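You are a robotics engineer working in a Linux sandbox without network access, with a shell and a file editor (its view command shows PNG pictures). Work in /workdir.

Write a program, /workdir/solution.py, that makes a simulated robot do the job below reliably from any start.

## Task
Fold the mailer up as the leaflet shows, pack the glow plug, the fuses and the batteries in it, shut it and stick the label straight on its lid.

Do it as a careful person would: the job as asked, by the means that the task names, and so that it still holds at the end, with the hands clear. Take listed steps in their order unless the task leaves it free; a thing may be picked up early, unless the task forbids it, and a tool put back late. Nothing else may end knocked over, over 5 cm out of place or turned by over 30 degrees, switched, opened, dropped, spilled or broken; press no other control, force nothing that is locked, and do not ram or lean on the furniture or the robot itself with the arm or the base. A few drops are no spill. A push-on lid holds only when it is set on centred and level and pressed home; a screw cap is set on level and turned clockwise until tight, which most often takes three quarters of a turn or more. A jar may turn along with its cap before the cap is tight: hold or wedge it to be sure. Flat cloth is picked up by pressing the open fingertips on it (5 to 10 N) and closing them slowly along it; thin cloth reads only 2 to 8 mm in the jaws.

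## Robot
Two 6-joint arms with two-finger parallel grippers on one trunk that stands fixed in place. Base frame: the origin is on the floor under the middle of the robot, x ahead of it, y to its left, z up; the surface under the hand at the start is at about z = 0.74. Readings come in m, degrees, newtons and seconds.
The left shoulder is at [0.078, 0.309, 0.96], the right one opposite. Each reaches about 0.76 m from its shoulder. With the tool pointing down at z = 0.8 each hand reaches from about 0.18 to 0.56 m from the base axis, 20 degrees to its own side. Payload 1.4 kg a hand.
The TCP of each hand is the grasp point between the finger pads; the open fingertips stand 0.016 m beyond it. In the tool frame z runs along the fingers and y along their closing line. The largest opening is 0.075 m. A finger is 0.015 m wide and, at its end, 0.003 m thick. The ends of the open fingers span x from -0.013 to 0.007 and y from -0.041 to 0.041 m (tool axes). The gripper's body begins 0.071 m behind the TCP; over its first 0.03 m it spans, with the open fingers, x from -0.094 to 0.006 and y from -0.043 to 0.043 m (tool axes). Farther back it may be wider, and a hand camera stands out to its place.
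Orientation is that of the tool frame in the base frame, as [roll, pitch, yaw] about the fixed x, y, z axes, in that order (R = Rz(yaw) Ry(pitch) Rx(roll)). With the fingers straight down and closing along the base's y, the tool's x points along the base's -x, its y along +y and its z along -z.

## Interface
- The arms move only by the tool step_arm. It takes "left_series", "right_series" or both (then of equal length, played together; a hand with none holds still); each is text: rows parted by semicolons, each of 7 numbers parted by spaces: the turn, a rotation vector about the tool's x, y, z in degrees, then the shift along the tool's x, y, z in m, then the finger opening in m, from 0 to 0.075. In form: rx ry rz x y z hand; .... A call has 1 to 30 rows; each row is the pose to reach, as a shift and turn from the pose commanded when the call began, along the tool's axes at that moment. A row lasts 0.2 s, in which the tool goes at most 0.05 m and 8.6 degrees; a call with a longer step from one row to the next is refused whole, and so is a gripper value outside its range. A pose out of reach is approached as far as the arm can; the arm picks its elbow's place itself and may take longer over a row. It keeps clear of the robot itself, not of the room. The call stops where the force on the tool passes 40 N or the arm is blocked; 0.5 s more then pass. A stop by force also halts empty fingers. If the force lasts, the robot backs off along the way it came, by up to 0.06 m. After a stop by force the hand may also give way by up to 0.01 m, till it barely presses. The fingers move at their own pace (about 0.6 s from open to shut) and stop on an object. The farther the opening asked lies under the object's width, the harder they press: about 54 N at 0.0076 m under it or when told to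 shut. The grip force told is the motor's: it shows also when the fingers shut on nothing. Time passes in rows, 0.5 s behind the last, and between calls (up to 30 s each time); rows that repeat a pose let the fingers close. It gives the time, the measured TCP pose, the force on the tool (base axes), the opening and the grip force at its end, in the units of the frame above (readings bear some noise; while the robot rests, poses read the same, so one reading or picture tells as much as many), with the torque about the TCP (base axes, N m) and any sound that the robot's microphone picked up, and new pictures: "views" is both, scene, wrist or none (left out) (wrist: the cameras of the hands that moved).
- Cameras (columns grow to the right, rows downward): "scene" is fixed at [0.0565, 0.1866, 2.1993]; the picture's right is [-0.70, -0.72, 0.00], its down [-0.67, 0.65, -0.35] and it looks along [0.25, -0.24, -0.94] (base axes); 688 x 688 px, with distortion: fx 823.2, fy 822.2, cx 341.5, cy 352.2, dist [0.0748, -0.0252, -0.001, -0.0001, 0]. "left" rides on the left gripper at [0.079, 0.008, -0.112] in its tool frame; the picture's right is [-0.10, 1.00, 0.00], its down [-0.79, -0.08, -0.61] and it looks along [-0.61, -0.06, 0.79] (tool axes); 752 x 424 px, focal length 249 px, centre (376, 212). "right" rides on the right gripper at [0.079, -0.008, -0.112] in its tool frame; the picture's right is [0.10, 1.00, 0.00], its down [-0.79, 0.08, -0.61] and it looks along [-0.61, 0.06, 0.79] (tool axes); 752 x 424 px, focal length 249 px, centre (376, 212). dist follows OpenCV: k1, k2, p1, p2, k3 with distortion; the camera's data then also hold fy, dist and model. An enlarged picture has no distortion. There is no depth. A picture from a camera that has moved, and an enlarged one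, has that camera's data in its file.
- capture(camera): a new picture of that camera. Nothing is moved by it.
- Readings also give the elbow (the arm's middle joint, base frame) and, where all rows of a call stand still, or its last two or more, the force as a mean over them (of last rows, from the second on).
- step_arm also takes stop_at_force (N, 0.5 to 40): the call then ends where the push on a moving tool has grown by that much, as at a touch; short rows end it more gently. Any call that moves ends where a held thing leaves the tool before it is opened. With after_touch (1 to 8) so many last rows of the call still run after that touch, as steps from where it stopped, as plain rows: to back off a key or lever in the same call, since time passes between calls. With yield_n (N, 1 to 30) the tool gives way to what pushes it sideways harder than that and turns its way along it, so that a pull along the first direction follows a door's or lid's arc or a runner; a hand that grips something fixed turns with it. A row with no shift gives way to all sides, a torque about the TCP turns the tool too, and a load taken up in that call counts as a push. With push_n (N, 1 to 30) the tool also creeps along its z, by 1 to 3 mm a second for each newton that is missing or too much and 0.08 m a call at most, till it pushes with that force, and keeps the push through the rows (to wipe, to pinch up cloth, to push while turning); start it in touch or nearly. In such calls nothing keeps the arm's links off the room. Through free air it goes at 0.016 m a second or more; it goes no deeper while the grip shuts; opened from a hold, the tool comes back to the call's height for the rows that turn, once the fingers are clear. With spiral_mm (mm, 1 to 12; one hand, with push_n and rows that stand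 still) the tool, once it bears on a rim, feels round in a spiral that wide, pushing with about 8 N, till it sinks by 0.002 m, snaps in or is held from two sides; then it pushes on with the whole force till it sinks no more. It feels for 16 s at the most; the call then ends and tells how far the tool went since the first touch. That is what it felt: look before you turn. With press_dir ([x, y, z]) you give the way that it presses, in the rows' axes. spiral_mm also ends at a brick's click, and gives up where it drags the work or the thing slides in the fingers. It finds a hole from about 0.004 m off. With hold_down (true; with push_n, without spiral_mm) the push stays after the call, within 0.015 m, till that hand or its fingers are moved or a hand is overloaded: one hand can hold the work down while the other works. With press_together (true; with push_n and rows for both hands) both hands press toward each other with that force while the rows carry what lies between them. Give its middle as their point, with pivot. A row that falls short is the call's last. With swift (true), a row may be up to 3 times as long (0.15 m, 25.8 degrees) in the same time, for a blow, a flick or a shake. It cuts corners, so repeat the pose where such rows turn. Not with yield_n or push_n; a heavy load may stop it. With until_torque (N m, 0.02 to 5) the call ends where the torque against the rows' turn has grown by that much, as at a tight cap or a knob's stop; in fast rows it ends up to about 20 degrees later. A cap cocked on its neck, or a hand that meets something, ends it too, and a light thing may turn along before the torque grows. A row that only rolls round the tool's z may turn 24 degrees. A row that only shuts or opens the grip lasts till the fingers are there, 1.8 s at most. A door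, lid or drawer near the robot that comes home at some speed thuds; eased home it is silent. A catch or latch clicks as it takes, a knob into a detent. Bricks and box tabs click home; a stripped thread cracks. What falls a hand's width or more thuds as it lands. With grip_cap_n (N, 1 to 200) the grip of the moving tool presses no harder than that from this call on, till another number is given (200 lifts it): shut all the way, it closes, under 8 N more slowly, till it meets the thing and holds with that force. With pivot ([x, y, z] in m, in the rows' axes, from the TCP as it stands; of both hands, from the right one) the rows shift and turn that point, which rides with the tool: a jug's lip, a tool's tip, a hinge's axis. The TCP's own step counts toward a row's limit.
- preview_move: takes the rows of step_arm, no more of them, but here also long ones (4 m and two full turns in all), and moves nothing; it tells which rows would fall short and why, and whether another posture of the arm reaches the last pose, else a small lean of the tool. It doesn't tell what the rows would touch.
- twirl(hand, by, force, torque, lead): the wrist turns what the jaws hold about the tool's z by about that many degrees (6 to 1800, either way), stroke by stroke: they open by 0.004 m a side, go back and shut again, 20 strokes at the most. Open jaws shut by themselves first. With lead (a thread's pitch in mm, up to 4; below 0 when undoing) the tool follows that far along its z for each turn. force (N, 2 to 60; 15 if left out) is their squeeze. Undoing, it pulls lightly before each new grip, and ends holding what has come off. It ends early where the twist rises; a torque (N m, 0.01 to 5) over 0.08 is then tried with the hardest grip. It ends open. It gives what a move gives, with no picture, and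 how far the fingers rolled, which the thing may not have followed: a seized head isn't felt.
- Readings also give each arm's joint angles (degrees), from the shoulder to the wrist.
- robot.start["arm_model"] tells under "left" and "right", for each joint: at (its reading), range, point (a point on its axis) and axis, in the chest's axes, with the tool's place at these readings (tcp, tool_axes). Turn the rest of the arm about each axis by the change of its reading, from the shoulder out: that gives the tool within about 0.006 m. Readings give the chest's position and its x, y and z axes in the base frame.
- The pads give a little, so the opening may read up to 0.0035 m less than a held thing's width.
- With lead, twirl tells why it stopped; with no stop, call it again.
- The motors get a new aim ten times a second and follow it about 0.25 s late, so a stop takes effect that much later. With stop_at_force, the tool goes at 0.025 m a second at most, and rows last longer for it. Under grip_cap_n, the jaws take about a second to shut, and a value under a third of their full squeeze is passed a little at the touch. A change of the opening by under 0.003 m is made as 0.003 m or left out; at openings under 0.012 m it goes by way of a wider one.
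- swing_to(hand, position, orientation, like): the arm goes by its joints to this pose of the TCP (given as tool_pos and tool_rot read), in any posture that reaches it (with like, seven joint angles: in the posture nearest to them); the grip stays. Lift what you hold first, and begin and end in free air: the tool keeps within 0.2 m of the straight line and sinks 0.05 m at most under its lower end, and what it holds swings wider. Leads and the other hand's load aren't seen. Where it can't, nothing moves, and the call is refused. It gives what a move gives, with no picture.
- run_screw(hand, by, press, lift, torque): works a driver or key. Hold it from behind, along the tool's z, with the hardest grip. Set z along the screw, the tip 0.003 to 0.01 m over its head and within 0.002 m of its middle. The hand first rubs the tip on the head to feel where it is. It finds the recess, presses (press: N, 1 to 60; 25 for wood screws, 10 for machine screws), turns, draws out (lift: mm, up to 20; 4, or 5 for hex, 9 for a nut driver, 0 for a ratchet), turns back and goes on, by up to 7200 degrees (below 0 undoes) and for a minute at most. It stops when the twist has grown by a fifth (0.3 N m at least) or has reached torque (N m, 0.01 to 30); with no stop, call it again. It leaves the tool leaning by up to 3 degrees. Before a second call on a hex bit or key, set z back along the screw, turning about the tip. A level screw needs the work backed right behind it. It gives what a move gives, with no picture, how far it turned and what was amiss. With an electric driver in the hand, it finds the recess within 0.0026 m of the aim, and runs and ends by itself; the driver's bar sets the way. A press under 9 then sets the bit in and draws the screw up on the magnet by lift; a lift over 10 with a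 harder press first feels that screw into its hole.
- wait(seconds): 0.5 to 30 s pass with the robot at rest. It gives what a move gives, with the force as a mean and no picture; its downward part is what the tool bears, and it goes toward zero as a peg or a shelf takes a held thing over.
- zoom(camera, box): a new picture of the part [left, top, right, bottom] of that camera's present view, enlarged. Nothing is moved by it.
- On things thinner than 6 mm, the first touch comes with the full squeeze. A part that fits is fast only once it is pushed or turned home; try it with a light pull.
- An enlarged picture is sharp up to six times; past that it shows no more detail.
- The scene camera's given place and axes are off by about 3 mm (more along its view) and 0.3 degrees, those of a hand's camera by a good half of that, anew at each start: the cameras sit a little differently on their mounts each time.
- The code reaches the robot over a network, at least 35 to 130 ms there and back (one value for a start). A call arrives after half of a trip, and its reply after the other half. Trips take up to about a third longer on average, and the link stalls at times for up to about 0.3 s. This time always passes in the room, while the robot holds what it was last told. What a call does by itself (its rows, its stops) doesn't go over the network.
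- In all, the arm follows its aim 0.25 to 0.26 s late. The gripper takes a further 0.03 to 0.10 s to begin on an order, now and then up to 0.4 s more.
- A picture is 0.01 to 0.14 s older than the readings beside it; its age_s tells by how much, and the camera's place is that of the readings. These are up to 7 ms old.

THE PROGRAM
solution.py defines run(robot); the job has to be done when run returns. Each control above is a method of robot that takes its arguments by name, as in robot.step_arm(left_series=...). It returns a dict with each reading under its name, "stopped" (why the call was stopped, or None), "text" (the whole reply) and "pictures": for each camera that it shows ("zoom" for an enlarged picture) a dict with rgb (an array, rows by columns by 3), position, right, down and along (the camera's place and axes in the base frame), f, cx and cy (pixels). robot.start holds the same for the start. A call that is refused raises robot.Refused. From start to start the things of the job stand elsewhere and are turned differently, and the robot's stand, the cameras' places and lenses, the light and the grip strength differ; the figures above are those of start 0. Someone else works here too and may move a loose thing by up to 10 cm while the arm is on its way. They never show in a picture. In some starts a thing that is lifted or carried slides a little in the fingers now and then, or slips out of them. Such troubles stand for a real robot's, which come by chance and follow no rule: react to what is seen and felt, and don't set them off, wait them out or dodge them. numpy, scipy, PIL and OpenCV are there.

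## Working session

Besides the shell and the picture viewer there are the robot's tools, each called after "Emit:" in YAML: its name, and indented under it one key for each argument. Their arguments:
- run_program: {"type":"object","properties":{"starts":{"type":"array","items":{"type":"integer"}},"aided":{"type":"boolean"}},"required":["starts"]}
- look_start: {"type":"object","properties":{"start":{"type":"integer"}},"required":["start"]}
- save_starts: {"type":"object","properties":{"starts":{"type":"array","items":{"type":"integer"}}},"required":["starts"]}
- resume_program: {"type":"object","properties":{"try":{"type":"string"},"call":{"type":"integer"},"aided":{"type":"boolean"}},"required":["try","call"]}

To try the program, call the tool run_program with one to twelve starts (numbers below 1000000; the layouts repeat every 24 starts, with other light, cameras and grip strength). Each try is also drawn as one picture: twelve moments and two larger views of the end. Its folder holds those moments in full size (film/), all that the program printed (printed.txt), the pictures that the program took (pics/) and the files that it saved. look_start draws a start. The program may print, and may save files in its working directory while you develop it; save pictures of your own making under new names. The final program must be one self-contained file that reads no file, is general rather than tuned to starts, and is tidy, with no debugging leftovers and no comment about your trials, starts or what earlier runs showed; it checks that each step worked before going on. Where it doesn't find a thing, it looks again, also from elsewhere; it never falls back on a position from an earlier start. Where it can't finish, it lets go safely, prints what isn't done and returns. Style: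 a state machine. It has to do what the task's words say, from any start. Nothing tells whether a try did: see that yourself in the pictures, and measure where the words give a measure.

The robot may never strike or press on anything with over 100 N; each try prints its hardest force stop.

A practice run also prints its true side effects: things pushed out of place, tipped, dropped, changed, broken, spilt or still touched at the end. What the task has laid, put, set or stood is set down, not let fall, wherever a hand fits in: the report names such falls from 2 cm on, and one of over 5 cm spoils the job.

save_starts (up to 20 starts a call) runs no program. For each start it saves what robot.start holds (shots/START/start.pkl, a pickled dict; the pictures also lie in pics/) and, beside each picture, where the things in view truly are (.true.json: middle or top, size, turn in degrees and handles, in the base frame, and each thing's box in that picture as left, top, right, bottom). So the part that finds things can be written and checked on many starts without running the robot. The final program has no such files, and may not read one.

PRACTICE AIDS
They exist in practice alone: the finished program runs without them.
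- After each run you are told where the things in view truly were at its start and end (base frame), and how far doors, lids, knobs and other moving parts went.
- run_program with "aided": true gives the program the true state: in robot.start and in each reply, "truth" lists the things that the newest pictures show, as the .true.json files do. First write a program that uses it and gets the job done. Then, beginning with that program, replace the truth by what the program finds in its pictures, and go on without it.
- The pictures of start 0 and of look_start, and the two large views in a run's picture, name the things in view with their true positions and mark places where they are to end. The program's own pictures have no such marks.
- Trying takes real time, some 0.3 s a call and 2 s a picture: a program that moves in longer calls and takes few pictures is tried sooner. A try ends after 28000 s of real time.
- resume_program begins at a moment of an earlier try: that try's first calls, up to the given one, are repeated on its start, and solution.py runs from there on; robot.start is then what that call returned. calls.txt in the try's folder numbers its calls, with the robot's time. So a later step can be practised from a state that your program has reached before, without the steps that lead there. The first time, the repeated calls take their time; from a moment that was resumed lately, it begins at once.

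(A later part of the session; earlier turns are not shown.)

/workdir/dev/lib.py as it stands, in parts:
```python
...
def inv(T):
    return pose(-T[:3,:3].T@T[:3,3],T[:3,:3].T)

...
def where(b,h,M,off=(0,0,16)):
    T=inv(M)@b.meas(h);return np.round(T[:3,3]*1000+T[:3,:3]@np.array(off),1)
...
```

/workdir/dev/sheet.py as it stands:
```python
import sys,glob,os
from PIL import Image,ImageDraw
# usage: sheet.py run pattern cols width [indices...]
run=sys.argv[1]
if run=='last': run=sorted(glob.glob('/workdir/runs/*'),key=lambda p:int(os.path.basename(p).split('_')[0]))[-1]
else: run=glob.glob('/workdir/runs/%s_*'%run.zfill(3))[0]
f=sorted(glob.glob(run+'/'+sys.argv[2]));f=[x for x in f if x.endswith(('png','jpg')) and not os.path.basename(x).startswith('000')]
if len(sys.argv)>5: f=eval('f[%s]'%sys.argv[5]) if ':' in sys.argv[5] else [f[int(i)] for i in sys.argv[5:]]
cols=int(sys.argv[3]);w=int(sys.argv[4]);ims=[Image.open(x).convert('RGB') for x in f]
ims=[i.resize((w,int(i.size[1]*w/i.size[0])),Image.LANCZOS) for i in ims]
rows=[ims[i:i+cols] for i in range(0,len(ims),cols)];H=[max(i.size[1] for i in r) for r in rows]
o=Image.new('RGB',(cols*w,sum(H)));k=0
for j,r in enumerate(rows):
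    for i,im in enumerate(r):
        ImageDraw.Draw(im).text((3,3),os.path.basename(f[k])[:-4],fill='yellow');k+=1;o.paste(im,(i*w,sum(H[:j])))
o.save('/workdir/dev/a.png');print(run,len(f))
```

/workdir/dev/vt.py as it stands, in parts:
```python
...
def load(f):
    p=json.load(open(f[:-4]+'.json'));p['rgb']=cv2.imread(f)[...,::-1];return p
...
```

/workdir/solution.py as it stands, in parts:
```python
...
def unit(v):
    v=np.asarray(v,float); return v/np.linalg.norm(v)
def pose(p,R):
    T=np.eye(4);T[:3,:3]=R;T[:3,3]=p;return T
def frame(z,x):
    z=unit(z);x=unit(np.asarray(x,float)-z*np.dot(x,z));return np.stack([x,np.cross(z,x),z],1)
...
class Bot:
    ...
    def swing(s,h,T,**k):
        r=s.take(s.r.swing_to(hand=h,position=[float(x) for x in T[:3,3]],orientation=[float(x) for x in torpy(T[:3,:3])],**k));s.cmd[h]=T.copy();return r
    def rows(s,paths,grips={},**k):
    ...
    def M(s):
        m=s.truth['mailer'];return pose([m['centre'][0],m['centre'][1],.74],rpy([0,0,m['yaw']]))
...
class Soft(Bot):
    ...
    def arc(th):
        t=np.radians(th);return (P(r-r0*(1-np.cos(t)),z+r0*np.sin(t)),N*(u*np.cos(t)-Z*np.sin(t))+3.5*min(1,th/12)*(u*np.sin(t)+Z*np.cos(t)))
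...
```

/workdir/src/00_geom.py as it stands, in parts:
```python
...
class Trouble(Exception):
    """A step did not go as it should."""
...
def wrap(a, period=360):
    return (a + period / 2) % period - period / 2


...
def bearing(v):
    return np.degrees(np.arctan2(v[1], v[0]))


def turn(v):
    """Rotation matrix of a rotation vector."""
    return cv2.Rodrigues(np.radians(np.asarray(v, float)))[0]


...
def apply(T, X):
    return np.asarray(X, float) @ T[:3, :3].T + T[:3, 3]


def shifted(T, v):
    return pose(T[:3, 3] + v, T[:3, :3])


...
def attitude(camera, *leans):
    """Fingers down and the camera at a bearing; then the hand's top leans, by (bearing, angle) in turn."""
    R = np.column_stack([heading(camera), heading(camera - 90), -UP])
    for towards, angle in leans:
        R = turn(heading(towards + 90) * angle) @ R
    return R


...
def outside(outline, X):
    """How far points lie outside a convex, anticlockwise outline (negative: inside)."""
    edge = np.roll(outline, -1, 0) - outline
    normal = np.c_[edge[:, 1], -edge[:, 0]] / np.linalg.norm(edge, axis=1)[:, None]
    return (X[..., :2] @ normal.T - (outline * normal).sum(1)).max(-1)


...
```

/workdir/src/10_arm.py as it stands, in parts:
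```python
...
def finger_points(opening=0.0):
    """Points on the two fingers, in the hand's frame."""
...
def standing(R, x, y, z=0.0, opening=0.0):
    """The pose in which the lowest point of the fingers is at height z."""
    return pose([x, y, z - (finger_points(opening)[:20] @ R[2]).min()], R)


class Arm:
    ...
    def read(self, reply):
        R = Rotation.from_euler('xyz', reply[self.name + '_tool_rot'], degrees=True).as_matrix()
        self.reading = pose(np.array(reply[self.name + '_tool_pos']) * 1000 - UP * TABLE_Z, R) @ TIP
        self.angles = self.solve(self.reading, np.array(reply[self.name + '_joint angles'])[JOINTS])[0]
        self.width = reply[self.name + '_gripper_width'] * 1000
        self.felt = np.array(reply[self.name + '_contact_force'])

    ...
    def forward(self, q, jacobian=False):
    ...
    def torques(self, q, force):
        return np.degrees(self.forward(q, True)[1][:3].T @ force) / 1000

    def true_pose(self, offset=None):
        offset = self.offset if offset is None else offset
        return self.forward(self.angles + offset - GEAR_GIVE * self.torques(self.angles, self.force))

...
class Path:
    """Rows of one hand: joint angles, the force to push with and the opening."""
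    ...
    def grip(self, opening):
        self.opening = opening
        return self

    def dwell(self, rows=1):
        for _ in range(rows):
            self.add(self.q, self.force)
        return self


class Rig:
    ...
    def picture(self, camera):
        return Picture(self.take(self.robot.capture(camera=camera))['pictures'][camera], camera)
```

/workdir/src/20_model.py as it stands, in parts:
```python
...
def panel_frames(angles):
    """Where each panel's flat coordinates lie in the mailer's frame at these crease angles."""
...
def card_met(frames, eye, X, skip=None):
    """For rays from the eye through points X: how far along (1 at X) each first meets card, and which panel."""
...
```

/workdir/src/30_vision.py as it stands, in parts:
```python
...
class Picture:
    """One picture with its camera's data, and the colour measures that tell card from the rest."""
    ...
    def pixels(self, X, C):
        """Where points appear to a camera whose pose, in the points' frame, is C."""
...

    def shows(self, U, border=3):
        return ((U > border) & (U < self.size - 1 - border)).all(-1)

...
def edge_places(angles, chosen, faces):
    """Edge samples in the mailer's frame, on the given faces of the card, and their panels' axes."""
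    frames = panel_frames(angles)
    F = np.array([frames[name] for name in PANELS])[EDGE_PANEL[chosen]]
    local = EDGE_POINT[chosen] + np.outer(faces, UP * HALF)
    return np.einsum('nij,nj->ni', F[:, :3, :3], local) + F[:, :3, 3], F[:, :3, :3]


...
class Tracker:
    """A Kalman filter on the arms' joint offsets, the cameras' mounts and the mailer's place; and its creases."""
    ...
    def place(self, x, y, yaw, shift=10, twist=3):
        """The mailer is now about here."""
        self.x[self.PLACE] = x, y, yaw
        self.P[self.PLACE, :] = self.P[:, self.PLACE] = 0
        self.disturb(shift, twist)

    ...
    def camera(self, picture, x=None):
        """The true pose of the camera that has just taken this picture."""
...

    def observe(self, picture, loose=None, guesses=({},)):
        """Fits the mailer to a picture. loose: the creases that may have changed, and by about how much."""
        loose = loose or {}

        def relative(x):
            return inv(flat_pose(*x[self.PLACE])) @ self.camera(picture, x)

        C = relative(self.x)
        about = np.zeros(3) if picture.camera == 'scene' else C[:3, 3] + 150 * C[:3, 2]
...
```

```bash
cd /workdir; python3 - <<'E'
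s=open('src/30_vision.py').read()
s=s.replace('''    def observe(self, picture, loose=None''','''    def search(self, picture, middle, span, twist):
        """The place (x, y, yaw) within these bounds at which the mailer's shape covers the most card."""
        C = self.camera(picture)
        frames = panel_frames(self.angles)
        X, R = edge_places(self.angles, slice(None, None, 5), np.zeros(len(EDGE_PANEL[::5])))
        out = np.einsum('nij,nj->ni', R, EDGE_OUT[::5])
        bare = card_met(frames, apply(inv(self.M), C[:3, 3]), X + 12 * out)[1] < 0
        points = np.vstack([X - 12 * out, (X + 12 * out)[bare]])
        weights = np.r_[np.ones(len(X)), -np.ones(bare.sum())]
        card = np.where(picture.is_card(), 1, -0.4).astype(np.float32)

        def best(middle, span, twist, step):
            blur = 0.4 * step * picture.focal[0] / np.linalg.norm(C[:3, 3] - [*middle[:2], 0])
            layer = cv2.copyMakeBorder(cv2.GaussianBlur(card, (0, 0), blur), 1, 1, 1, 1, cv2.BORDER_CONSTANT, 0)
            steps = np.arange(-span, span + 1, step)
            places = np.array([(middle[0] + x, middle[1] + y, 0) for x in steps for y in steps])
            found = []
            for yaw in middle[2] + np.arange(-twist, twist + 1, step / 2):
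                U = picture.pixels(places[:, None] + points @ turn(UP * yaw).T, C)
                U = np.clip(U + 1.5, 0, picture.size + 1).astype(int)
                scores = layer[U[..., 1], U[..., 0]] @ weights
                found.append((scores.max(), *places[scores.argmax(), :2], yaw))
            return sorted(found, reverse=True)

        return max(best(rough[1:], 18, 9, 6)[0] for rough in best(middle, span, twist, 20)[:5])[1:]

    def observe(self, picture, loose=None''')
s=s.replace('''    def shows(self, U''','''    def is_card(self):
        green = (self.log[..., 0] - self.log[..., 1]) / np.maximum(self.warmth, 0.01)
        return (self.warmth > self.card_warmth) & (self.warmth < self.card_warmth + 0.75) & (green < 0.6) & (self.light > self.dark)

    def shows(self, U''')
open('src/30_vision.py','w').write(s)
E
cat > dev/off.py <<'E'
import glob,json,pickle,time,sys
for f in sorted(glob.glob('/workdir/src/*.py')): exec(compile(open(f).read(),f,'exec'))
np.set_printoptions(precision=1,suppress=True,linewidth=200)
class Fake:
    def __init__(s,n): s.start=pickle.load(open('/workdir/shots/%d/start.pkl'%n,'rb'))
def truth(n):
    d={}
    for f in glob.glob('/workdir/shots/%d/pics/*.true.json'%n):
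        for t in json.load(open(f))['things']: d[t['name']]=t
    return d
E
cat > dev/t7.py <<'E'
exec(open('/workdir/dev/off.py').read())
for n in range(24):
    r=Fake(n);rig=Rig(r);k=Tracker(rig);p=Picture(r.start['pictures']['scene'],'scene');t0=time.time()
    k.place(450,0,0);x=k.search(p,(450,0,0),200,180);t1=time.time();k.place(*x,6,3);ok=k.observe(p);m=truth(n)['mailer'];g=np.r_[np.array(m['centre'][:2])*1000,m['yaw']]
    e=lambda x:np.r_[x[:2]-g[:2],wrap(x[2]-g[2])]
    o=[e(np.array(x)),ok,k.last_fit.matched,k.last_fit.missed,e(k.x[24:])]
    for h in HANDS: o+=[k.observe(Picture(r.start['pictures'][h],h)),k.last_fit.matched,k.last_fit.missed]
    print(n,'%.1f'%(t1-t0),*o,e(k.x[24:]))
E
python3 dev/t7.py
```

```text
0 0.7 [-13.  16.  -1.] True 457 63 [-10.4  12.9   0. ] True 443 14 True 413 44 [-9.4  8.3  0.6]
1 0.6 [ -2. -11.   0.] True 543 16 [ -2.2 -10.1   0.1] True 286 6 True 364 30 [-5.9 -7.7  0.1]
2 0.5 [ 2. -2. -1.] True 492 67 [ 0.4 -4.4 -0.4] True 414 10 True 452 36 [-0.2 -4.6 -0.6]
3 0.6 [ 1. -2. -1.] True 456 50 [ 2.1 -2.   0.1] True 308 36 True 413 26 [-1.2 -1.4 -0.1]
4 0.5 [-3.  5. -1.] True 438 74 [-4.9  2.1 -0.3] True 313 152 True 429 44 [-3.1  2.7 -0. ]
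5 0.5 [6. 2. 1.] True 380 106 [2.2 1.8 0.3] True 427 11 True 465 43 [-0.3  2.4  0.2]
6 0.5 [ 4.  1. -1.] True 502 53 [ 3.2  0.7 -0.3] True 425 69 True 451 12 [-0.5 -1.6 -0.3]
7 0.5 [-4.  7. -1.] True 496 62 [-4.9  6.3 -0.1] True 421 49 True 378 40 [-5.7  2.8 -0. ]
8 0.5 [3. 2. 1.] True 487 71 [-0.1  0.6  0.2] True 404 33 True 406 14 [-2.5 -0.6  0.1]
9 0.5 [-8. -5.  1.] True 541 18 [-8.9 -3.9  0.3] True 383 28 True 430 62 [-5.9 -4.3  0.2]
10 0.6 [ 8. -3.  0.] True 377 89 [ 5.8 -0.9  0.2] True 381 7 True 410 20 [-1.7  0.3  0.2]
11 0.5 [ 8. -6.  1.] True 448 29 [ 6.6 -4.2 -0.3] True 315 70 True 379 15 [ 1.  -0.2 -0. ]
12 0.5 [  4. -13.   0.] True 375 107 [  2.2 -10.6   0.2] True 475 18 True 480 12 [ 4.2 -3.9  0.4]
13 0.6 [9. 0. 0.] True 409 78 [ 5.  -1.2 -0.3] True 379 15 True 471 40 [ 4.8 -0.3 -0.4]
14 0.5 [ 3. -2.  0.] True 533 26 [ 3.1 -1.3  0.2] True 444 45 True 426 15 [ 5.9 -2.   0.3]
15 0.6 [10. 14.  0.] True 444 11 [ 9.5 14.2  0.6] True 427 48 True 428 18 [2.4 5.5 0.8]
16 0.5 [ 2. -6.  1.] True 440 90 [ 0.8 -4.3  0.2] True 404 40 True 381 52 [-1.3 -3.1  0.5]
17 0.6 [-8.  8.  0.] True 450 89 [-9.   6.  -0.2] True 401 67 True 430 32 [-6.5  2.7 -0.2]
18 0.5 [ 2. -8. -1.] True 465 52 [ 1.4 -6.9 -0.4] True 424 28 True 375 52 [-0.9 -4.5 -0.5]
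19 0.6 [-7. -5.  0.] True 446 73 [-6.4 -3.3 -0.1] True 422 7 True 390 26 [-2.1 -1.6 -0.1]
20 0.4 [0. 5. 1.] True 378 91 [0.6 3.2 0.5] True 401 22 True 488 18 [-0.2  3.8  0.8]
21 0.4 [-3.  7.  0.] True 530 29 [-2.3  5.5  0.2] True 318 128 True 404 46 [1.6 3.8 0.4]
22 0.6 [-1.  0. -2.] True 439 54 [-0.7 -2.5 -0.6] True 440 7 True 473 22 [ 0.3 -0.5 -0.9]
23 0.4 [-5.  8. -3.] True 329 129 [-4.7  6.3 -0.4] True 466 4 True 444 12 [-1.6  2.8 -0.4]
```

```bash
cd /workdir; cat > src/40_skills.py <<'E'


# ---------------------------------------------------------------- skills

HOLD = 24       # the force with which a hand holds the mailer down
CARD = 2 * HALF


class Worker:
    """The movements that the job is made of. Poses are given in the mailer's frame."""

    def __init__(self, robot):
        self.rig = Rig(robot)
        self.left, self.right = self.rig.arms['left'], self.rig.arms['right']
        self.mailer = Tracker(self.rig)

    def at(self, T):
        return self.mailer.M @ T

    def way(self, v):
        return self.mailer.M[:3, :3] @ v

    def where(self, arm):
        return inv(self.mailer.M) @ arm.true_pose()

    def over(self, arm, T, height, opening=0):
        """The path up to a height and on to the place above T."""
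        path = Path(arm)
        if path.pose[2, 3] < height - 5:
            path.by(UP * (height - path.pose[2, 3]))
        return path.grip(opening).swing(self.at(shifted(T, UP * (height - T[2, 3]))))

    def park(self, arm):
        """The path to a place at the hand's own side, from which its camera overlooks the table."""
        path = Path(arm)
        if path.pose[2, 3] < 90:
            path.by(UP * (90 - path.pose[2, 3]))
        return path.swing(pose([300, 290 * arm.side, 190], attitude(125 * arm.side, (150 * arm.side, 12))))

    def look(self, arm, loose=None, guesses=({},)):
        """Checks the mailer's place and creases with a hand's camera, and seeks the mailer if it is elsewhere."""
        picture = self.rig.picture(arm.name)
        if self.mailer.observe(picture, loose, guesses):
            return
        known = self.mailer.x[Tracker.PLACE].copy()
        for picture in (picture, self.rig.picture('scene')):
            self.mailer.place(*self.mailer.search(picture, known, 120, 60), 8, 3)
            if self.mailer.observe(picture, loose, guesses):
                return
        self.mailer.place(*known)
        raise Trouble('the mailer is not to be seen')

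    def hold(self, arm, T, against=NO_FORCE):
        """The path on which a hand comes down on the card and presses."""
        T = self.at(T)
        return Path(arm).to(shifted(T, UP * 10)).to(T, -UP * 3).to(T, self.way(against) - UP * HOLD, rows=2)

    def on_edge(self, panel, x, angles, R, overlap):
        """The pose of shut fingers that bear on a panel's free edge from outside, and the panel's two directions."""
        F, away = panel_frames({**self.mailer.angles, **angles})[panel], AWAY[panel]
        edge = away * (OUTLINE[panel] @ away[:2]).max() + abs(np.cross(away, UP)) * x
        along, normal = F[:3, :3] @ away, F[:3, 2]
        inward = -R[:, 1] * np.sign(R[:, 1] @ away)
        face = unit(np.cross(np.cross(away, UP), inward))
        face = unit(face * -np.sign(face @ R[:, 2]) + 0.17 * inward)
        tip = apply(F, edge - UP * HALF) - overlap * (face if face @ normal > 0 else along)
        return pose(tip - 3 * inward, R), along, normal

    def lift(self, arm, panel, x, R, stages):
        """Sets shut fingers on the table beside a panel's edge, pushes against it and carries it along its arc.

        Each stage gives crease angles and the forces towards the crease and along the arc.
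        """
        away = AWAY[panel]
        touch = self.on_edge(panel, x, {}, R, 0)[0]
        overlap = max(0, touch[2, 3] - standing(R, 0, 0)[2, 3]) / -R[2, 2]
        touch = self.on_edge(panel, x, {}, R, overlap)[0]
        touch = standing(R, *touch[:2, 3])
        beside, push = shifted(touch, away * 9), -self.way(away)
        path = Path(arm).to(self.at(shifted(beside, UP * 8))).to(self.at(beside), -2 * UP, rows=2)
        path.to(self.at(touch), 3 * push - 2 * UP, step=4).to(self.at(touch), stages[0][1] * push - 2.5 * UP)
        for angles, inward, onward in stages:
            T, along, normal = self.on_edge(panel, x, angles, R, overlap)
            path.to(self.at(T), self.way(onward * normal - inward * along))
        return path
E
cat > dev/over.py <<'E'


# ======== DEV OVERLAY
import os, io, pickle, base64, zlib, traceback
np.set_printoptions(precision=1, suppress=True, linewidth=200)
DEV = type('D', (), {})()
DEV.log = None; DEV.n = 0; DEV.t = 0; DEV.truth = {}; DEV.live = {}; DEV.k = 0; DEV.worker = None; DEV.trace = 0; DEV.pics = True
def LOG(*a):
    if DEV.log is None: DEV.log = open('log.txt', 'w')
    print('%5.1f' % DEV.t, *[('%.1f' % x if isinstance(x, (float, np.floating)) else x) for x in a], file=DEV.log, flush=True)
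def start_number():
    import re
    return int(re.findall(r'start(\d+)', os.getcwd())[-1])
def variant(): return start_number() // 24
def short(n): return ''.join(w[0].upper() if w in ('left', 'right') else w[:2] for w in n.split())
TN = {'front': 'front wall', 'back': 'back wall', 'lid': 'lid', 'flap': 'tuck flap'}
for _s in ('left ', 'right '):
    TN.update({_s + 'front ear': _s + 'front ear', _s + 'back ear': _s + 'back ear', _s + 'outer': _s + 'outer wall', _s + 'top': _s + 'wall top', _s + 'inner': _s + 'inner wall', _s + 'wing': _s + 'lid wing'})
def true_angles(): return {n: DEV.live['mailer ' + TN[n]]['now'] for n in PANELS[1:] if 'mailer ' + TN[n] in DEV.live}
def fmt(a, lim=.9): return ' '.join('%s=%.0f' % (short(n), v) for n, v in a.items() if abs(v) > lim)
def true_place():
    m = DEV.live.get('mailer')
    return '' if m is None else '@%.0f,%.0f,%.0f t%.0f' % (m['centre'][0] * 1000, m['centre'][1] * 1000, m['yaw'], m['tilt'])
class Proxy:
    def __init__(s, r): s.r = r; s.start = r.start; s.note(r.start)
    def note(s, x):
        DEV.t = x.get('t', DEV.t)
        if x.get('truth') is not None:
            DEV.live = {t['name']: t for t in x['truth']}; DEV.truth.update(DEV.live)
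    def __getattr__(s, n):
        def f(**k):
            x = getattr(s.r, n)(**k); DEV.n += 1; s.note(x)
            if x.get('stopped'): LOG('STOPPED', x['stopped'])
            for line in x.get('text', '').split('\n'):
                if any(w in line.lower() for w in ('sound', 'heard', 'click', 'thud', 'microph')): LOG('TEXT', line[:200])
            return x
        return f
def hull(opening):
    P = [finger_points(opening)[::7]]; w = 46 + opening * .32
    P.append([(x, y, z) for x in np.linspace(-95, 5, 9) for y in np.linspace(-w, w, 8) for z in (-87, -106)])
    P.append([(-45 + 30 * cos(a), 30 * sin(a), z) for a in range(0, 360, 30) for z in range(-110, -240, -15)])
    P.append([(x, y, z) for x in range(0, 101, 14) for y in (-22, 0, 22) for z in (-124, -150)])
    return np.vstack(P)
def card_gap(X, angles):
    best = (999, '')
    for n, F in panel_frames(angles).items():
        Y = apply(inv(F), X); d = np.hypot(np.maximum(outside(OUTLINE[n], Y), 0), Y[:, 2]).min() - HALF
        best = min(best, (d, n))
    return best
def REP(tag, *arms):
    w = DEV.worker; o = []
    for a in arms:
        o += [a.name[0], w.where(a)[:3, 3], 'aim', (inv(w.mailer.M) @ a.forward(a.aim))[:3, 3], 'F', w.mailer.M[:3, :3].T @ a.felt] + (['w', a.width] if a.width > 1 else [])
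    LOG(tag, *o, '|', fmt(true_angles()), true_place())
def SNAP(r=170, p=None):
    w = DEV.worker
    if not DEV.pics: return
    pic = DEV.scene; p = w.mailer.M[:3, 3] + UP * 40 if p is None else p
    u = pic.pixels(p, pic.pose); r = r * pic.focal[0] / np.linalg.norm(p - pic.pose[:3, 3])
    w.rig.robot.zoom(camera='scene', box=[int(max(0, u[0] - r)), int(max(0, u[1] - r)), int(min(688, u[0] + r)), int(min(688, u[1] + r))])
_observe = Tracker.observe
def observe(self, picture, loose=None, guesses=({},)):
    before = self.x[24:].copy(); ok = _observe(self, picture, loose, guesses); f = self.last_fit; DEV.k += 1
    if picture.camera == 'scene': DEV.scene = Picture.__new__(Picture); DEV.scene.__dict__ = {k: getattr(picture, k) for k in ('pose', 'focal', 'centre', 'distortion')}
    T = true_angles(); d = self.x[24:] - before
    LOG('  see%d' % DEV.k, picture.camera[0], 'ok' if ok else 'FAIL', '%d/%d' % (f.matched, f.missed), 'd%.0f,%.0f,%.0f' % tuple(d), ' '.join('%s=%.0f(%s)' % (short(n), f.angles[n], '%.0f' % T[n] if n in T else '') for n in (loose or {})))
    I = picture.rgb[..., ::-1].copy()
    if hasattr(f, 'marks'):
        for u, g, s, h in zip(*f.marks[:4]): cv2.circle(I, tuple(np.round(u).astype(int).tolist()), 1, ((0, 255, 0) if s else (255, 200, 0)) if g else ((128, 128, 128) if h else (0, 0, 255) if s else (255, 0, 255)), -1)
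    os.makedirs('fit', exist_ok=True); cv2.imwrite('fit/%03d.jpg' % DEV.k, I)
    return ok
Tracker.observe = observe
_play = Rig.play
def play(self, *paths, **options):
    from scipy.spatial import cKDTree
    w = DEV.worker; n = max(len(p.rows) for p in paths); worst = [(999, 0), (999, 0, ''), (999, 0)]
    for p in paths: p.dwell(n - len(p.rows))
    for i in range(n):
        H = {a.name: apply(a.forward(a.aim), hull(a.opening)) for a in self.arms.values()}
        for p in paths:
            H[p.arm.name] = X = apply(p.arm.forward(p.rows[i][0]), hull(p.rows[i][2]))
            body = X[hull(p.rows[i][2])[:, 2] < -45]; d, name = card_gap(apply(inv(w.mailer.M), body), w.mailer.angles)
            worst[1] = min(worst[1], (d, i, p.arm.name[0] + ':' + name), (body[:, 2].min(), i, 'table'))
            low = X[X[:, 2] < 190]
            if len(low): worst[2] = min(worst[2], (low[:, 0].min(), i))
        worst[0] = min(worst[0], (cKDTree(H['left']).query(H['right'])[0].min(), i))
    if worst[0][0] < 30: LOG('   !hands %.0f row %d/%d' % (*worst[0], n))
    if worst[1][0] < 8: LOG('   !card %.0f row %d %s' % worst[1], n)
    if worst[2][0] < 175: LOG('   !shelf %.0f row %d' % worst[2])
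    if not DEV.trace: return _play(self, *paths, **options)
    first, step = DEV.trace; DEV.trace = 0; first = first % n
    cuts = sorted({0, n, *range(first, n, step)})
    for a, b in zip(cuts, cuts[1:]):
        part = []
        for p in paths:
            q = Path(p.arm); q.rows = p.rows[a:b]; part.append(q)
        _play(self, *part, **options); REP('    r%d' % b, *[p.arm for p in paths])
Rig.play = play
class Pk(pickle.Pickler):
    def persistent_id(s, o):
        if isinstance(o, type) and globals().get(o.__name__) is o and o.__name__ != 'Rotation': return ('c', o.__name__)
        if isinstance(o, Proxy): return ('robot',)
        if type(o).__name__ == 'EdgeFit': return ('none',)
class Un(pickle.Unpickler):
    def persistent_load(s, p): return globals()[p[1]] if p[0] == 'c' else DEV.robot if p[0] == 'robot' else None
def SAVE(name):
    DEV.worker.rig.heard = ''
    b = io.BytesIO(); Pk(b).dump((name, DEV.worker, DEV.n, DEV.k, DEV.scene.__dict__, DEV.truth))
    open('state_%d_%d_%s.pkl' % (start_number(), round(DEV.t * 10), name), 'wb').write(b.getvalue()); LOG('== SAVED', name, 'call', DEV.n)
STATES = {}
def begin(robot, make):
    """returns (worker, name of the saved state or None)"""
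    DEV.robot = Proxy(robot)
    if DEV.t > 0.5:
        key = min((k for k in STATES if k[0] == start_number()), key=lambda k: abs(k[1] - DEV.t * 10))
        name, DEV.worker, DEV.n, DEV.k, sc, tr = Un(io.BytesIO(zlib.decompress(base64.b64decode(STATES[key])))).load()
        DEV.scene = Picture.__new__(Picture); DEV.scene.__dict__ = sc; DEV.truth = {**tr, **DEV.truth}; LOG('resumed', key, name)
        return DEV.worker, name
    DEV.worker = make(DEV.robot)
    return DEV.worker, None
def run(robot):
    try: experiment(robot)
    except Exception: LOG(traceback.format_exc()); print(traceback.format_exc()[-300:])
E
cat > dev/mk.py <<'E'
# usage: mk.py exp.py [run:statename ...]   builds solution.py from src + overlay + exp, embedding saved states
import sys,glob,zlib,base64,os
s=''.join(open(f).read() for f in sorted(glob.glob('/workdir/src/*.py')))
if len(sys.argv)>1:
    s+=open('/workdir/dev/over.py').read()+open('/workdir/dev/'+sys.argv[1]).read()
    for a in sys.argv[2:]:
        r,n=a.split(':')
        for f in sorted(glob.glob('/workdir/runs/%s_*/state_*_%s.pkl'%(r.zfill(3),n))):
            _,st,t,_=os.path.basename(f).split('_',3);d=os.path.dirname(f)
            s+='STATES[(%s,%s)]=%r\n'%(st,t,base64.b64encode(zlib.compress(open(f,'rb').read())))
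            print(os.path.basename(d),os.path.basename(f),[l.strip() for l in open(d+'/log.txt') if 'SAVED '+n+' ' in l and abs(float(l.split()[0])*10-int(t))<1])
open('/workdir/solution.py','w').write(s);compile(s,'solution.py','exec')
E
cat > dev/x1.py <<'E'
def survey(w):
    k=w.mailer;P=w.rig.robot.start['pictures'];p=Picture(P['scene'],'scene');k.place(450,0,0);k.place(*k.search(p,(450,0,0),200,180),6,3);k.observe(p)
    for h in HANDS: k.observe(Picture(P[h],h))
def experiment(robot):
    w,name=begin(robot,Worker);v=variant();k=w.mailer;rig=w.rig;A=k.angles
    survey(w)
    F,B=w.left,w.right;c=0;x=35
    def off(arm,d):
        rig.play(Path(arm).by(w.way(d)*12).by(w.way(d)*12+UP*15))
    def loop(panel,lifter,holder,H,plans):
        R=attitude(c);T=w.on_edge(panel,x,{},R,0)[0]
        rig.play(w.over(holder,H,50),w.over(lifter,shifted(T,AWAY[panel]*12),40))
        w.look(holder);w.look(lifter)
        rig.play(w.hold(holder,H,AWAY[panel]*3));REP('hold',holder)
        for lean,top,N,Tn in plans:
            R=attitude(c,(bearing(AWAY[panel]),lean));a0=k.angles[panel]
            st=[({panel:a},N,Tn*min(1,(a-a0)/14)) for a in np.r_[a0+2,np.arange(a0+7,top,9),top]]
            p=w.lift(lifter,panel,x,R,st);rig.play(p);REP('lifted %s'%panel,lifter)
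            off(lifter,AWAY[panel]);k.angles[panel]=max(a0,top-35)
            w.look(lifter,{panel:20},[{panel:d} for d in(-10,0,12)])
        rig.play(Path(holder).to(w.at(H),rows=2).by(UP*40))
    N=[9,7,9][v];Tn=[5.5,5,4][v]
    loop('flap',B,F,standing(attitude(c,(-90,28)),x,165,CARD),[(0,40,N,Tn),(0,45,6,4)])
    rig.play(w.over(B,pose([x,200,0],attitude(c)),70),w.over(F,pose([x,-100,0],attitude(c)),70))
    loop('front',F,B,standing(attitude(c,(90,28)),x,20,CARD),[(0,40,N,Tn),([0,10,0][v],[75,75,55][v],[6,5,4][v],4)])
    SAVE('front');SNAP()
E
python3 dev/mk.py x1.py; cat > dev/dry.py <<'E'
# runs solution.py against a kinematic stand-in (no physics; looks are skipped)
import sys,os,pickle,glob,json,numpy as np
from scipy.spatial.transform import Rotation
for n in map(int,sys.argv[1:]):
    d='/tmp/dry/start%d'%n;os.makedirs(d,exist_ok=True);os.chdir(d)
    G={};exec(compile(open('/workdir/solution.py').read(),'solution.py','exec'),G)
    class Robot:
        def __init__(s):
            s.start=pickle.load(open('/workdir/shots/%d/start.pkl'%(n%24),'rb'));s.now={k:v for k,v in s.start.items() if k.startswith(('left_','right_','t'))and k!='text'};s.now['stopped']=None
        def step_arm(s,**k):
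            for h in('left','right'):
                if h+'_series' in k: rows=len(k[h+'_series'].split(';'))
            s.now['t']+=.2*rows+.6;return dict(s.now)
        def capture(s,camera): return dict(s.now,pictures=s.start['pictures'])
        def zoom(s,**k): return dict(s.now)
        def wait(s,**k): return dict(s.now)
    G['DEV'].pics=False;G['DEV'].log=sys.stdout;G['DEV'].dry=True
    take=G['Rig'].take
    def take2(self,r):
        for a in self.arms.values(): a.angles=a.aim-a.offset+G['GEAR_GIVE']*a.torques(a.aim,a.force);a.reading=a.forward(a.angles);a.width=max(a.opening,0)
        return r
    G['Rig'].take=take2;G['Worker'].look=lambda *a,**k:None;G['REP']=lambda *a:G['LOG'](a[0])
    G['run'](Robot())
E
python3 dev/dry.py 20
```

```text
  0.0   see1 s ok 378/91 d1,-2,-0 
  0.0   see2 l ok 401/22 d-3,1,0 
  0.0   see3 r ok 488/18 d2,-0,0 
  5.0 hold
  8.4 lifted flap
 13.0 lifted flap
 22.4 hold
 25.8 lifted front
 31.2 lifted front
 34.4 == SAVED front call 15
```

Emit:
run_program:
  starts: [20,44,68]
  aided: true

```text
start 20: the program ran to its end; ended at 41 s after 26 calls; force stops 0; side effects: none; picture: runs/017_start20/film.png
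truly, at the start (base frame, m): mailer middle [0.43, 0.029, 0.741], turned 169.0 degrees; glow plug middle [0.342, 0.237, 0.749], turned 74.0 degrees; mailer inside top [0.43, 0.025, 0.743], turned 169.0 degrees; fuses middle [0.62, 0.158, 0.748], turned -116.0 degrees; batteries middle [0.474, 0.239, 0.748], turned -46.0 degrees; label middle [0.425, -0.518, 0.815], turned -54.0 degrees; mailer right front ear middle [0.333, 0.133, 0.741], turned to -0.0 degrees (shut 90.0, open 0.0); mailer front wall middle [0.446, 0.112, 0.741], turned to 0.0 degrees (shut 90.0, open 0.0); mailer right back ear middle [0.302, -0.032, 0.741], turned to 0.0 degrees (shut 90.0, open 0.0); mailer right lid wing middle [0.297, -0.119, 0.741], turned to 0.0 degrees (shut 90.0, open 0.0); mailer right outer wall middle [0.31, 0.052, 0.741], turned to -0.0 degrees (shut 90.0, open 0.0); mailer right wall top middle [0.278, 0.058, 0.741], turned to -0.0 degrees (shut 90.0, open 0.0); mailer right inner wall middle [0.247, 0.064, 0.741], turned to -0.0 degrees (shut 90.0, open 0.0); mailer lid middle [0.398, -0.138, 0.741], turned to -0.0 degrees (shut 90.0, open 0.0); mailer back wall middle [0.414, -0.056, 0.741], turned to -0.0 degrees (shut 90.0, open 0.0); mailer left front ear middle [0.559, 0.09, 0.741], turned to -0.0 degrees (shut 90.0, open 0.0)
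truly, at the end (base frame, m): mailer middle [0.431, 0.03, 0.741], turned 169.0 degrees; glow plug middle [0.342, 0.237, 0.749], turned 74.0 degrees; mailer inside top [0.43, 0.026, 0.743], turned 169.0 degrees; fuses middle [0.62, 0.158, 0.748], turned -116.0 degrees; batteries middle [0.474, 0.239, 0.748], turned -46.0 degrees; label middle [0.425, -0.518, 0.815], turned -54.0 degrees; mailer back wall middle [0.415, -0.054, 0.742], turned to 0.0 degrees (shut 90.0, open 0.0); mailer front wall middle [0.447, 0.114, 0.742], turned to 0.0 degrees (shut 90.0, open 0.0); mailer right outer wall middle [0.311, 0.054, 0.742], turned to 0.0 degrees (shut 90.0, open 0.0); mailer right back ear middle [0.302, -0.03, 0.742], turned to 0.1 degrees (shut 90.0, open 0.0); mailer right front ear middle [0.334, 0.135, 0.742], turned to 0.0 degrees (shut 90.0, open 0.0); mailer right wall top middle [0.279, 0.06, 0.742], turned to -0.0 degrees (shut 90.0, open 0.0); mailer lid middle [0.398, -0.136, 0.742], turned to -0.0 degrees (shut 90.0, open 0.0); mailer right inner wall middle [0.248, 0.066, 0.742], turned to -0.0 degrees (shut 90.0, open 0.0); mailer left outer wall middle [0.551, 0.007, 0.742], turned to 0.0 degrees (shut 90.0, open 0.0); mailer left back ear middle [0.528, -0.074, 0.742], turned to 0.0 degrees (shut 90.0, open 0.0)
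truly, parts that move: mailer right front ear turns from 90 (shut) to 0 (open) degrees: -0 at the start, -0 to -0 on the way, 0 at the end; mailer front wall turns from 90 (shut) to 0 (open) degrees: 0 at the start, 0 to 0.2 on the way, 0 at the end; mailer right back ear turns from 90 (shut) to 0 (open) degrees: 0 at the start, 0 to 0.1 on the way, 0.1 at the end; mailer right lid wing turns from 90 (shut) to 0 (open) degrees: 0 at the start, 0 to 0.1 on the way, 0.1 at the end; mailer right outer wall turns from 90 (shut) to 0 (open) degrees: -0 at the start, -0 to -0 on the way, 0 at the end; mailer right wall top turns from 90 (shut) to 0 (open) degrees: -0 at the start, -0 to -0 on the way, -0 at the end; mailer right inner wall turns from 90 (shut) to 0 (open) degrees: -0 at the start, -0 to -0 on the way, -0 at the end; mailer lid turns from 90 (shut) to 0 (open) degrees: -0 at the start, -0 to -0 on the way, -0 at the end

start 44: the program ran to its end; ended at 39 s after 27 calls; force stops 0; side effects: none; picture: runs/017_start44/film.png
truly, at the start (base frame, m): mailer middle [0.43, 0.029, 0.741], turned 169.0 degrees; glow plug middle [0.342, 0.237, 0.749], turned 74.0 degrees; mailer inside top [0.43, 0.025, 0.743], turned 169.0 degrees; fuses middle [0.62, 0.158, 0.748], turned -116.0 degrees; batteries middle [0.474, 0.239, 0.748], turned -46.0 degrees; label middle [0.425, -0.518, 0.815], turned -54.0 degrees; mailer right lid wing middle [0.297, -0.119, 0.741], turned to 0.0 degrees (shut 90.0, open 0.0); mailer right back ear middle [0.302, -0.032, 0.741], turned to 0.0 degrees (shut 90.0, open 0.0); mailer lid middle [0.398, -0.138, 0.741], turned to -0.0 degrees (shut 90.0, open 0.0); mailer back wall middle [0.414, -0.056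, 0.741], turned to -0.0 degrees (shut 90.0, open 0.0); mailer tuck flap middle [0.383, -0.217, 0.741], turned to -0.0 degrees (shut 90.0, open 0.0); mailer right front ear middle [0.333, 0.133, 0.741], turned to -0.0 degrees (shut 90.0, open 0.0); mailer right outer wall middle [0.31, 0.052, 0.741], turned to -0.0 degrees (shut 90.0, open 0.0); mailer right wall top middle [0.278, 0.058, 0.741], turned to -0.0 degrees (shut 90.0, open 0.0); mailer right inner wall middle [0.247, 0.064, 0.741], turned to -0.0 degrees (shut 90.0, open 0.0); mailer left lid wing middle [0.5, -0.158, 0.741], turned to 0.0 degrees (shut 90.0, open 0.0)
truly, at the end (base frame, m): mailer middle [0.43, 0.029, 0.742], turned 169.0 degrees; glow plug middle [0.342, 0.237, 0.749], turned 74.0 degrees; mailer inside top [0.429, 0.025, 0.743], turned 169.0 degrees; fuses middle [0.62, 0.158, 0.748], turned -116.0 degrees; batteries middle [0.474, 0.239, 0.748], turned -46.0 degrees; label middle [0.425, -0.518, 0.815], turned -54.0 degrees; mailer back wall middle [0.414, -0.055, 0.742], turned to -0.0 degrees (shut 90.0, open 0.0); mailer front wall middle [0.446, 0.113, 0.742], turned to 1.0 degrees (shut 90.0, open 0.0); mailer right outer wall middle [0.31, 0.052, 0.742], turned to 0.0 degrees (shut 90.0, open 0.0); mailer right back ear middle [0.302, -0.032, 0.742], turned to 0.0 degrees (shut 90.0, open 0.0); mailer right front ear middle [0.333, 0.133, 0.742], turned to 0.0 degrees (shut 90.0, open 0.0); mailer right wall top middle [0.278, 0.058, 0.742], turned to -0.0 degrees (shut 90.0, open 0.0); mailer lid middle [0.398, -0.137, 0.742], turned to -0.0 degrees (shut 90.0, open 0.0); mailer right inner wall middle [0.247, 0.064, 0.742], turned to -0.0 degrees (shut 90.0, open 0.0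); mailer right lid wing middle [0.297, -0.119, 0.742], turned to 0.1 degrees (shut 90.0, open 0.0); mailer left front ear middle [0.559, 0.09, 0.742], turned to 0.0 degrees (shut 90.0, open 0.0)
truly, parts that move: mailer right lid wing turns from 90 (shut) to 0 (open) degrees: 0 at the start, 0 to 0.1 on the way, 0.1 at the end; mailer right back ear turns from 90 (shut) to 0 (open) degrees: 0 at the start, 0 to 0 on the way, 0 at the end; mailer lid turns from 90 (shut) to 0 (open) degrees: -0 at the start, -0 to -0 on the way, -0 at the end; mailer back wall turns from 90 (shut) to 0 (open) degrees: -0 at the start, -0 to -0 on the way, -0 at the end; mailer tuck flap turns from 90 (shut) to 0 (open) degrees: -0 at the start, -0 to -0 on the way, 0 at the end; mailer right front ear turns from 90 (shut) to 0 (open) degrees: -0 at the start, -0 to -0 on the way, 0 at the end; mailer right outer wall turns from 90 (shut) to 0 (open) degrees: -0 at the start, -0 to -0 on the way, 0 at the end; mailer right wall top turns from 90 (shut) to 0 (open) degrees: -0 at the start, -0 to -0 on the way, -0 at the end

start 68: the program ran to its end; ended at 43 s after 27 calls; force stops 0; side effects: none; picture: runs/017_start68/film.png
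truly, at the start (base frame, m): mailer middle [0.43, 0.029, 0.741], turned 169.0 degrees; glow plug middle [0.342, 0.237, 0.749], turned 74.0 degrees; mailer inside top [0.43, 0.025, 0.743], turned 169.0 degrees; fuses middle [0.62, 0.158, 0.748], turned -116.0 degrees; batteries middle [0.474, 0.239, 0.748], turned -46.0 degrees; label middle [0.425, -0.518, 0.815], turned -54.0 degrees; mailer right lid wing middle [0.297, -0.119, 0.741], turned to 0.0 degrees (shut 90.0, open 0.0); mailer right back ear middle [0.302, -0.032, 0.741], turned to 0.0 degrees (shut 90.0, open 0.0); mailer right wall top middle [0.278, 0.058, 0.741], turned to -0.0 degrees (shut 90.0, open 0.0); mailer right outer wall middle [0.31, 0.052, 0.741], turned to -0.0 degrees (shut 90.0, open 0.0); mailer right inner wall middle [0.247, 0.064, 0.741], turned to -0.0 degrees (shut 90.0, open 0.0); mailer lid middle [0.398, -0.138, 0.741], turned to -0.0 degrees (shut 90.0, open 0.0); mailer back wall middle [0.414, -0.056, 0.741], turned to -0.0 degrees (shut 90.0, open 0.0); mailer tuck flap middle [0.383, -0.217, 0.741], turned to -0.0 degrees (shut 90.0, open 0.0); mailer right front ear middle [0.333, 0.133, 0.741], turned to -0.0 degrees (shut 90.0, open 0.0); mailer left lid wing middle [0.5, -0.158, 0.741], turned to 0.0 degrees (shut 90.0, open 0.0)
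truly, at the end (base frame, m): mailer middle [0.43, 0.029, 0.742], turned 169.0 degrees; glow plug middle [0.342, 0.237, 0.749], turned 74.0 degrees; mailer inside top [0.43, 0.025, 0.743], turned 169.0 degrees; fuses middle [0.62, 0.158, 0.748], turned -116.0 degrees; batteries middle [0.474, 0.239, 0.748], turned -46.0 degrees; label middle [0.425, -0.518, 0.815], turned -54.0 degrees; mailer front wall middle [0.447, 0.113, 0.742], turned to 0.7 degrees (shut 90.0, open 0.0); mailer back wall middle [0.414, -0.055, 0.742], turned to -0.0 degrees (shut 90.0, open 0.0); mailer right front ear middle [0.334, 0.134, 0.742], turned to 0.0 degrees (shut 90.0, open 0.0); mailer right outer wall middle [0.31, 0.053, 0.742], turned to 0.0 degrees (shut 90.0, open 0.0); mailer right back ear middle [0.302, -0.031, 0.742], turned to 0.0 degrees (shut 90.0, open 0.0); mailer right wall top middle [0.278, 0.059, 0.742], turned to -0.0 degrees (shut 90.0, open 0.0); mailer lid middle [0.398, -0.137, 0.742], turned to -0.0 degrees (shut 90.0, open 0.0); mailer left front ear middle [0.559, 0.09, 0.742], turned to 0.0 degrees (shut 90.0, open 0.0); mailer right lid wing middle [0.296, -0.118, 0.742], turned to 0.1 degrees (shut 90.0, open 0.0); mailer right inner wall middle [0.247, 0.065, 0.742], turned to -0.0 degrees (shut 90.0, open 0.0)
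truly, parts that move: mailer right lid wing turns from 90 (shut) to 0 (open) degrees: 0 at the start, 0 to 0.1 on the way, 0.1 at the end; mailer right back ear turns from 90 (shut) to 0 (open) degrees: 0 at the start, 0 to 0 on the way, 0 at the end; mailer right wall top turns from 90 (shut) to 0 (open) degrees: -0 at the start, -0 to -0 on the way, -0 at the end; mailer right outer wall turns from 90 (shut) to 0 (open) degrees: -0 at the start, -0 to -0 on the way, 0 at the end; mailer right inner wall turns from 90 (shut) to 0 (open) degrees: -0 at the start, -0 to -0 on the way, -0 at the end; mailer lid turns from 90 (shut) to 0 (open) degrees: -0 at the start, -0 to -0 on the way, -0 at the end; mailer back wall turns from 90 (shut) to 0 (open) degrees: -0 at the start, -0 to -0 on the way, -0 at the end; mailer tuck flap turns from 90 (shut) to 0 (open) degrees: -0 at the start, -0 to 1.7 on the way, 1.7 at the end
```

```bash
cd /workdir; cat runs/017_start20/log.txt; grep -v see runs/017_start44/log.txt; python3 dev/sheet.py 17 'fit/*' 3 500 3:12
```

```text
  0.0   see1 s ok 378/91 d1,-2,-0 
  0.0   see2 l ok 401/22 d-3,1,0 
  0.0   see3 r ok 488/18 d2,-0,0 
  4.3   see4 l ok 233/39 d-3,4,-0 
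  4.3   see5 r ok 202/31 d1,0,0 
  6.8 hold l [ 42.8 160.9   1.7] aim [ 35.  165.    4.2] F [-0.1 -6.2 25.7] |  @430,29,169 t0
 10.4 lifted flap r [ 20.1 225.8  40.3] aim [ 35.  268.6  34.2] F [ 0.   0.3 -0.5] |  @430,29,169 t0
 11.8   see6 r ok 181/61 d-0,-0,-0 fl=2(0)
 15.7 lifted flap r [ 25.6 238.4  36.5] aim [ 35.  265.9  35.5] F [ 0.2  0.1 -2.9] | fl=1 @430,29,169 t0
 16.9   see7 r ok 169/64 d-0,-0,-0 fl=2(1)
 23.6   see8 r FAIL 81/110 d0,0,0 
 23.6   see9 r FAIL 39/199 d0,0,0 
 23.6   see10 s ok 444/68 d-6,-6,-0 
 23.6   see11 l ok 201/17 d0,2,0 
 26.7 hold r [43.8 25.6  4.9] aim [35.  20.   4.2] F [-0.1  6.8 29.9] |  @430,28,169 t0
 30.3 lifted front l [ 33.8 -60.5  36.4] aim [  35.  -105.1   37.7] F [-0.  -0.4 -1.8] |  @430,28,169 t0
 31.5   see12 l ok 188/48 d0,0,0 fr=-6(0)
 36.7 lifted front l [ 36.2 -50.6  49.3] aim [ 35.  -76.   57.3] F [ 3.9 -1.6  0.7] |  @430,29,169 t0
 38.0   see13 l FAIL 154/107 d0,0,0 fr=44(0)
 38.0   see14 l ok 168/100 d-7,2,3 fr=12(0)
 40.9 == SAVED front call 25
  7.1 hold l [ 41.3 160.8   1.7] aim [ 35.  165.    4.2] F [-0.6 -3.  25.2] |  @430,29,169 t0
 10.7 lifted flap r [ 23.1 235.5  38. ] aim [ 35.  268.6  34.2] F [-0.8  0.6 -2. ] |  @430,29,169 t0
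 15.7 lifted flap r [ 24.4 239.   37.1] aim [ 35.  265.9  35.6] F [ 0.4  0.3 -1.7] |  @430,29,169 t0
 26.3 hold r [42.4 25.6  8.2] aim [35.  20.   4.2] F [-0.6  7.3 30.8] |  @430,28,169 t0
 29.9 lifted front l [ 33.2 -68.1  35.7] aim [  35.  -105.1   37.7] F [ 0.2  0.2 -2.7] |  @430,28,169 t0
 35.7 lifted front l [ 36.1 -53.2  51.9] aim [ 35.  -76.   56.7] F [ 0.6 -0.4 -1.2] | fr=1 @430,28,169 t0
 39.0 == SAVED front call 26
/workdir/runs/017_start44 9
```

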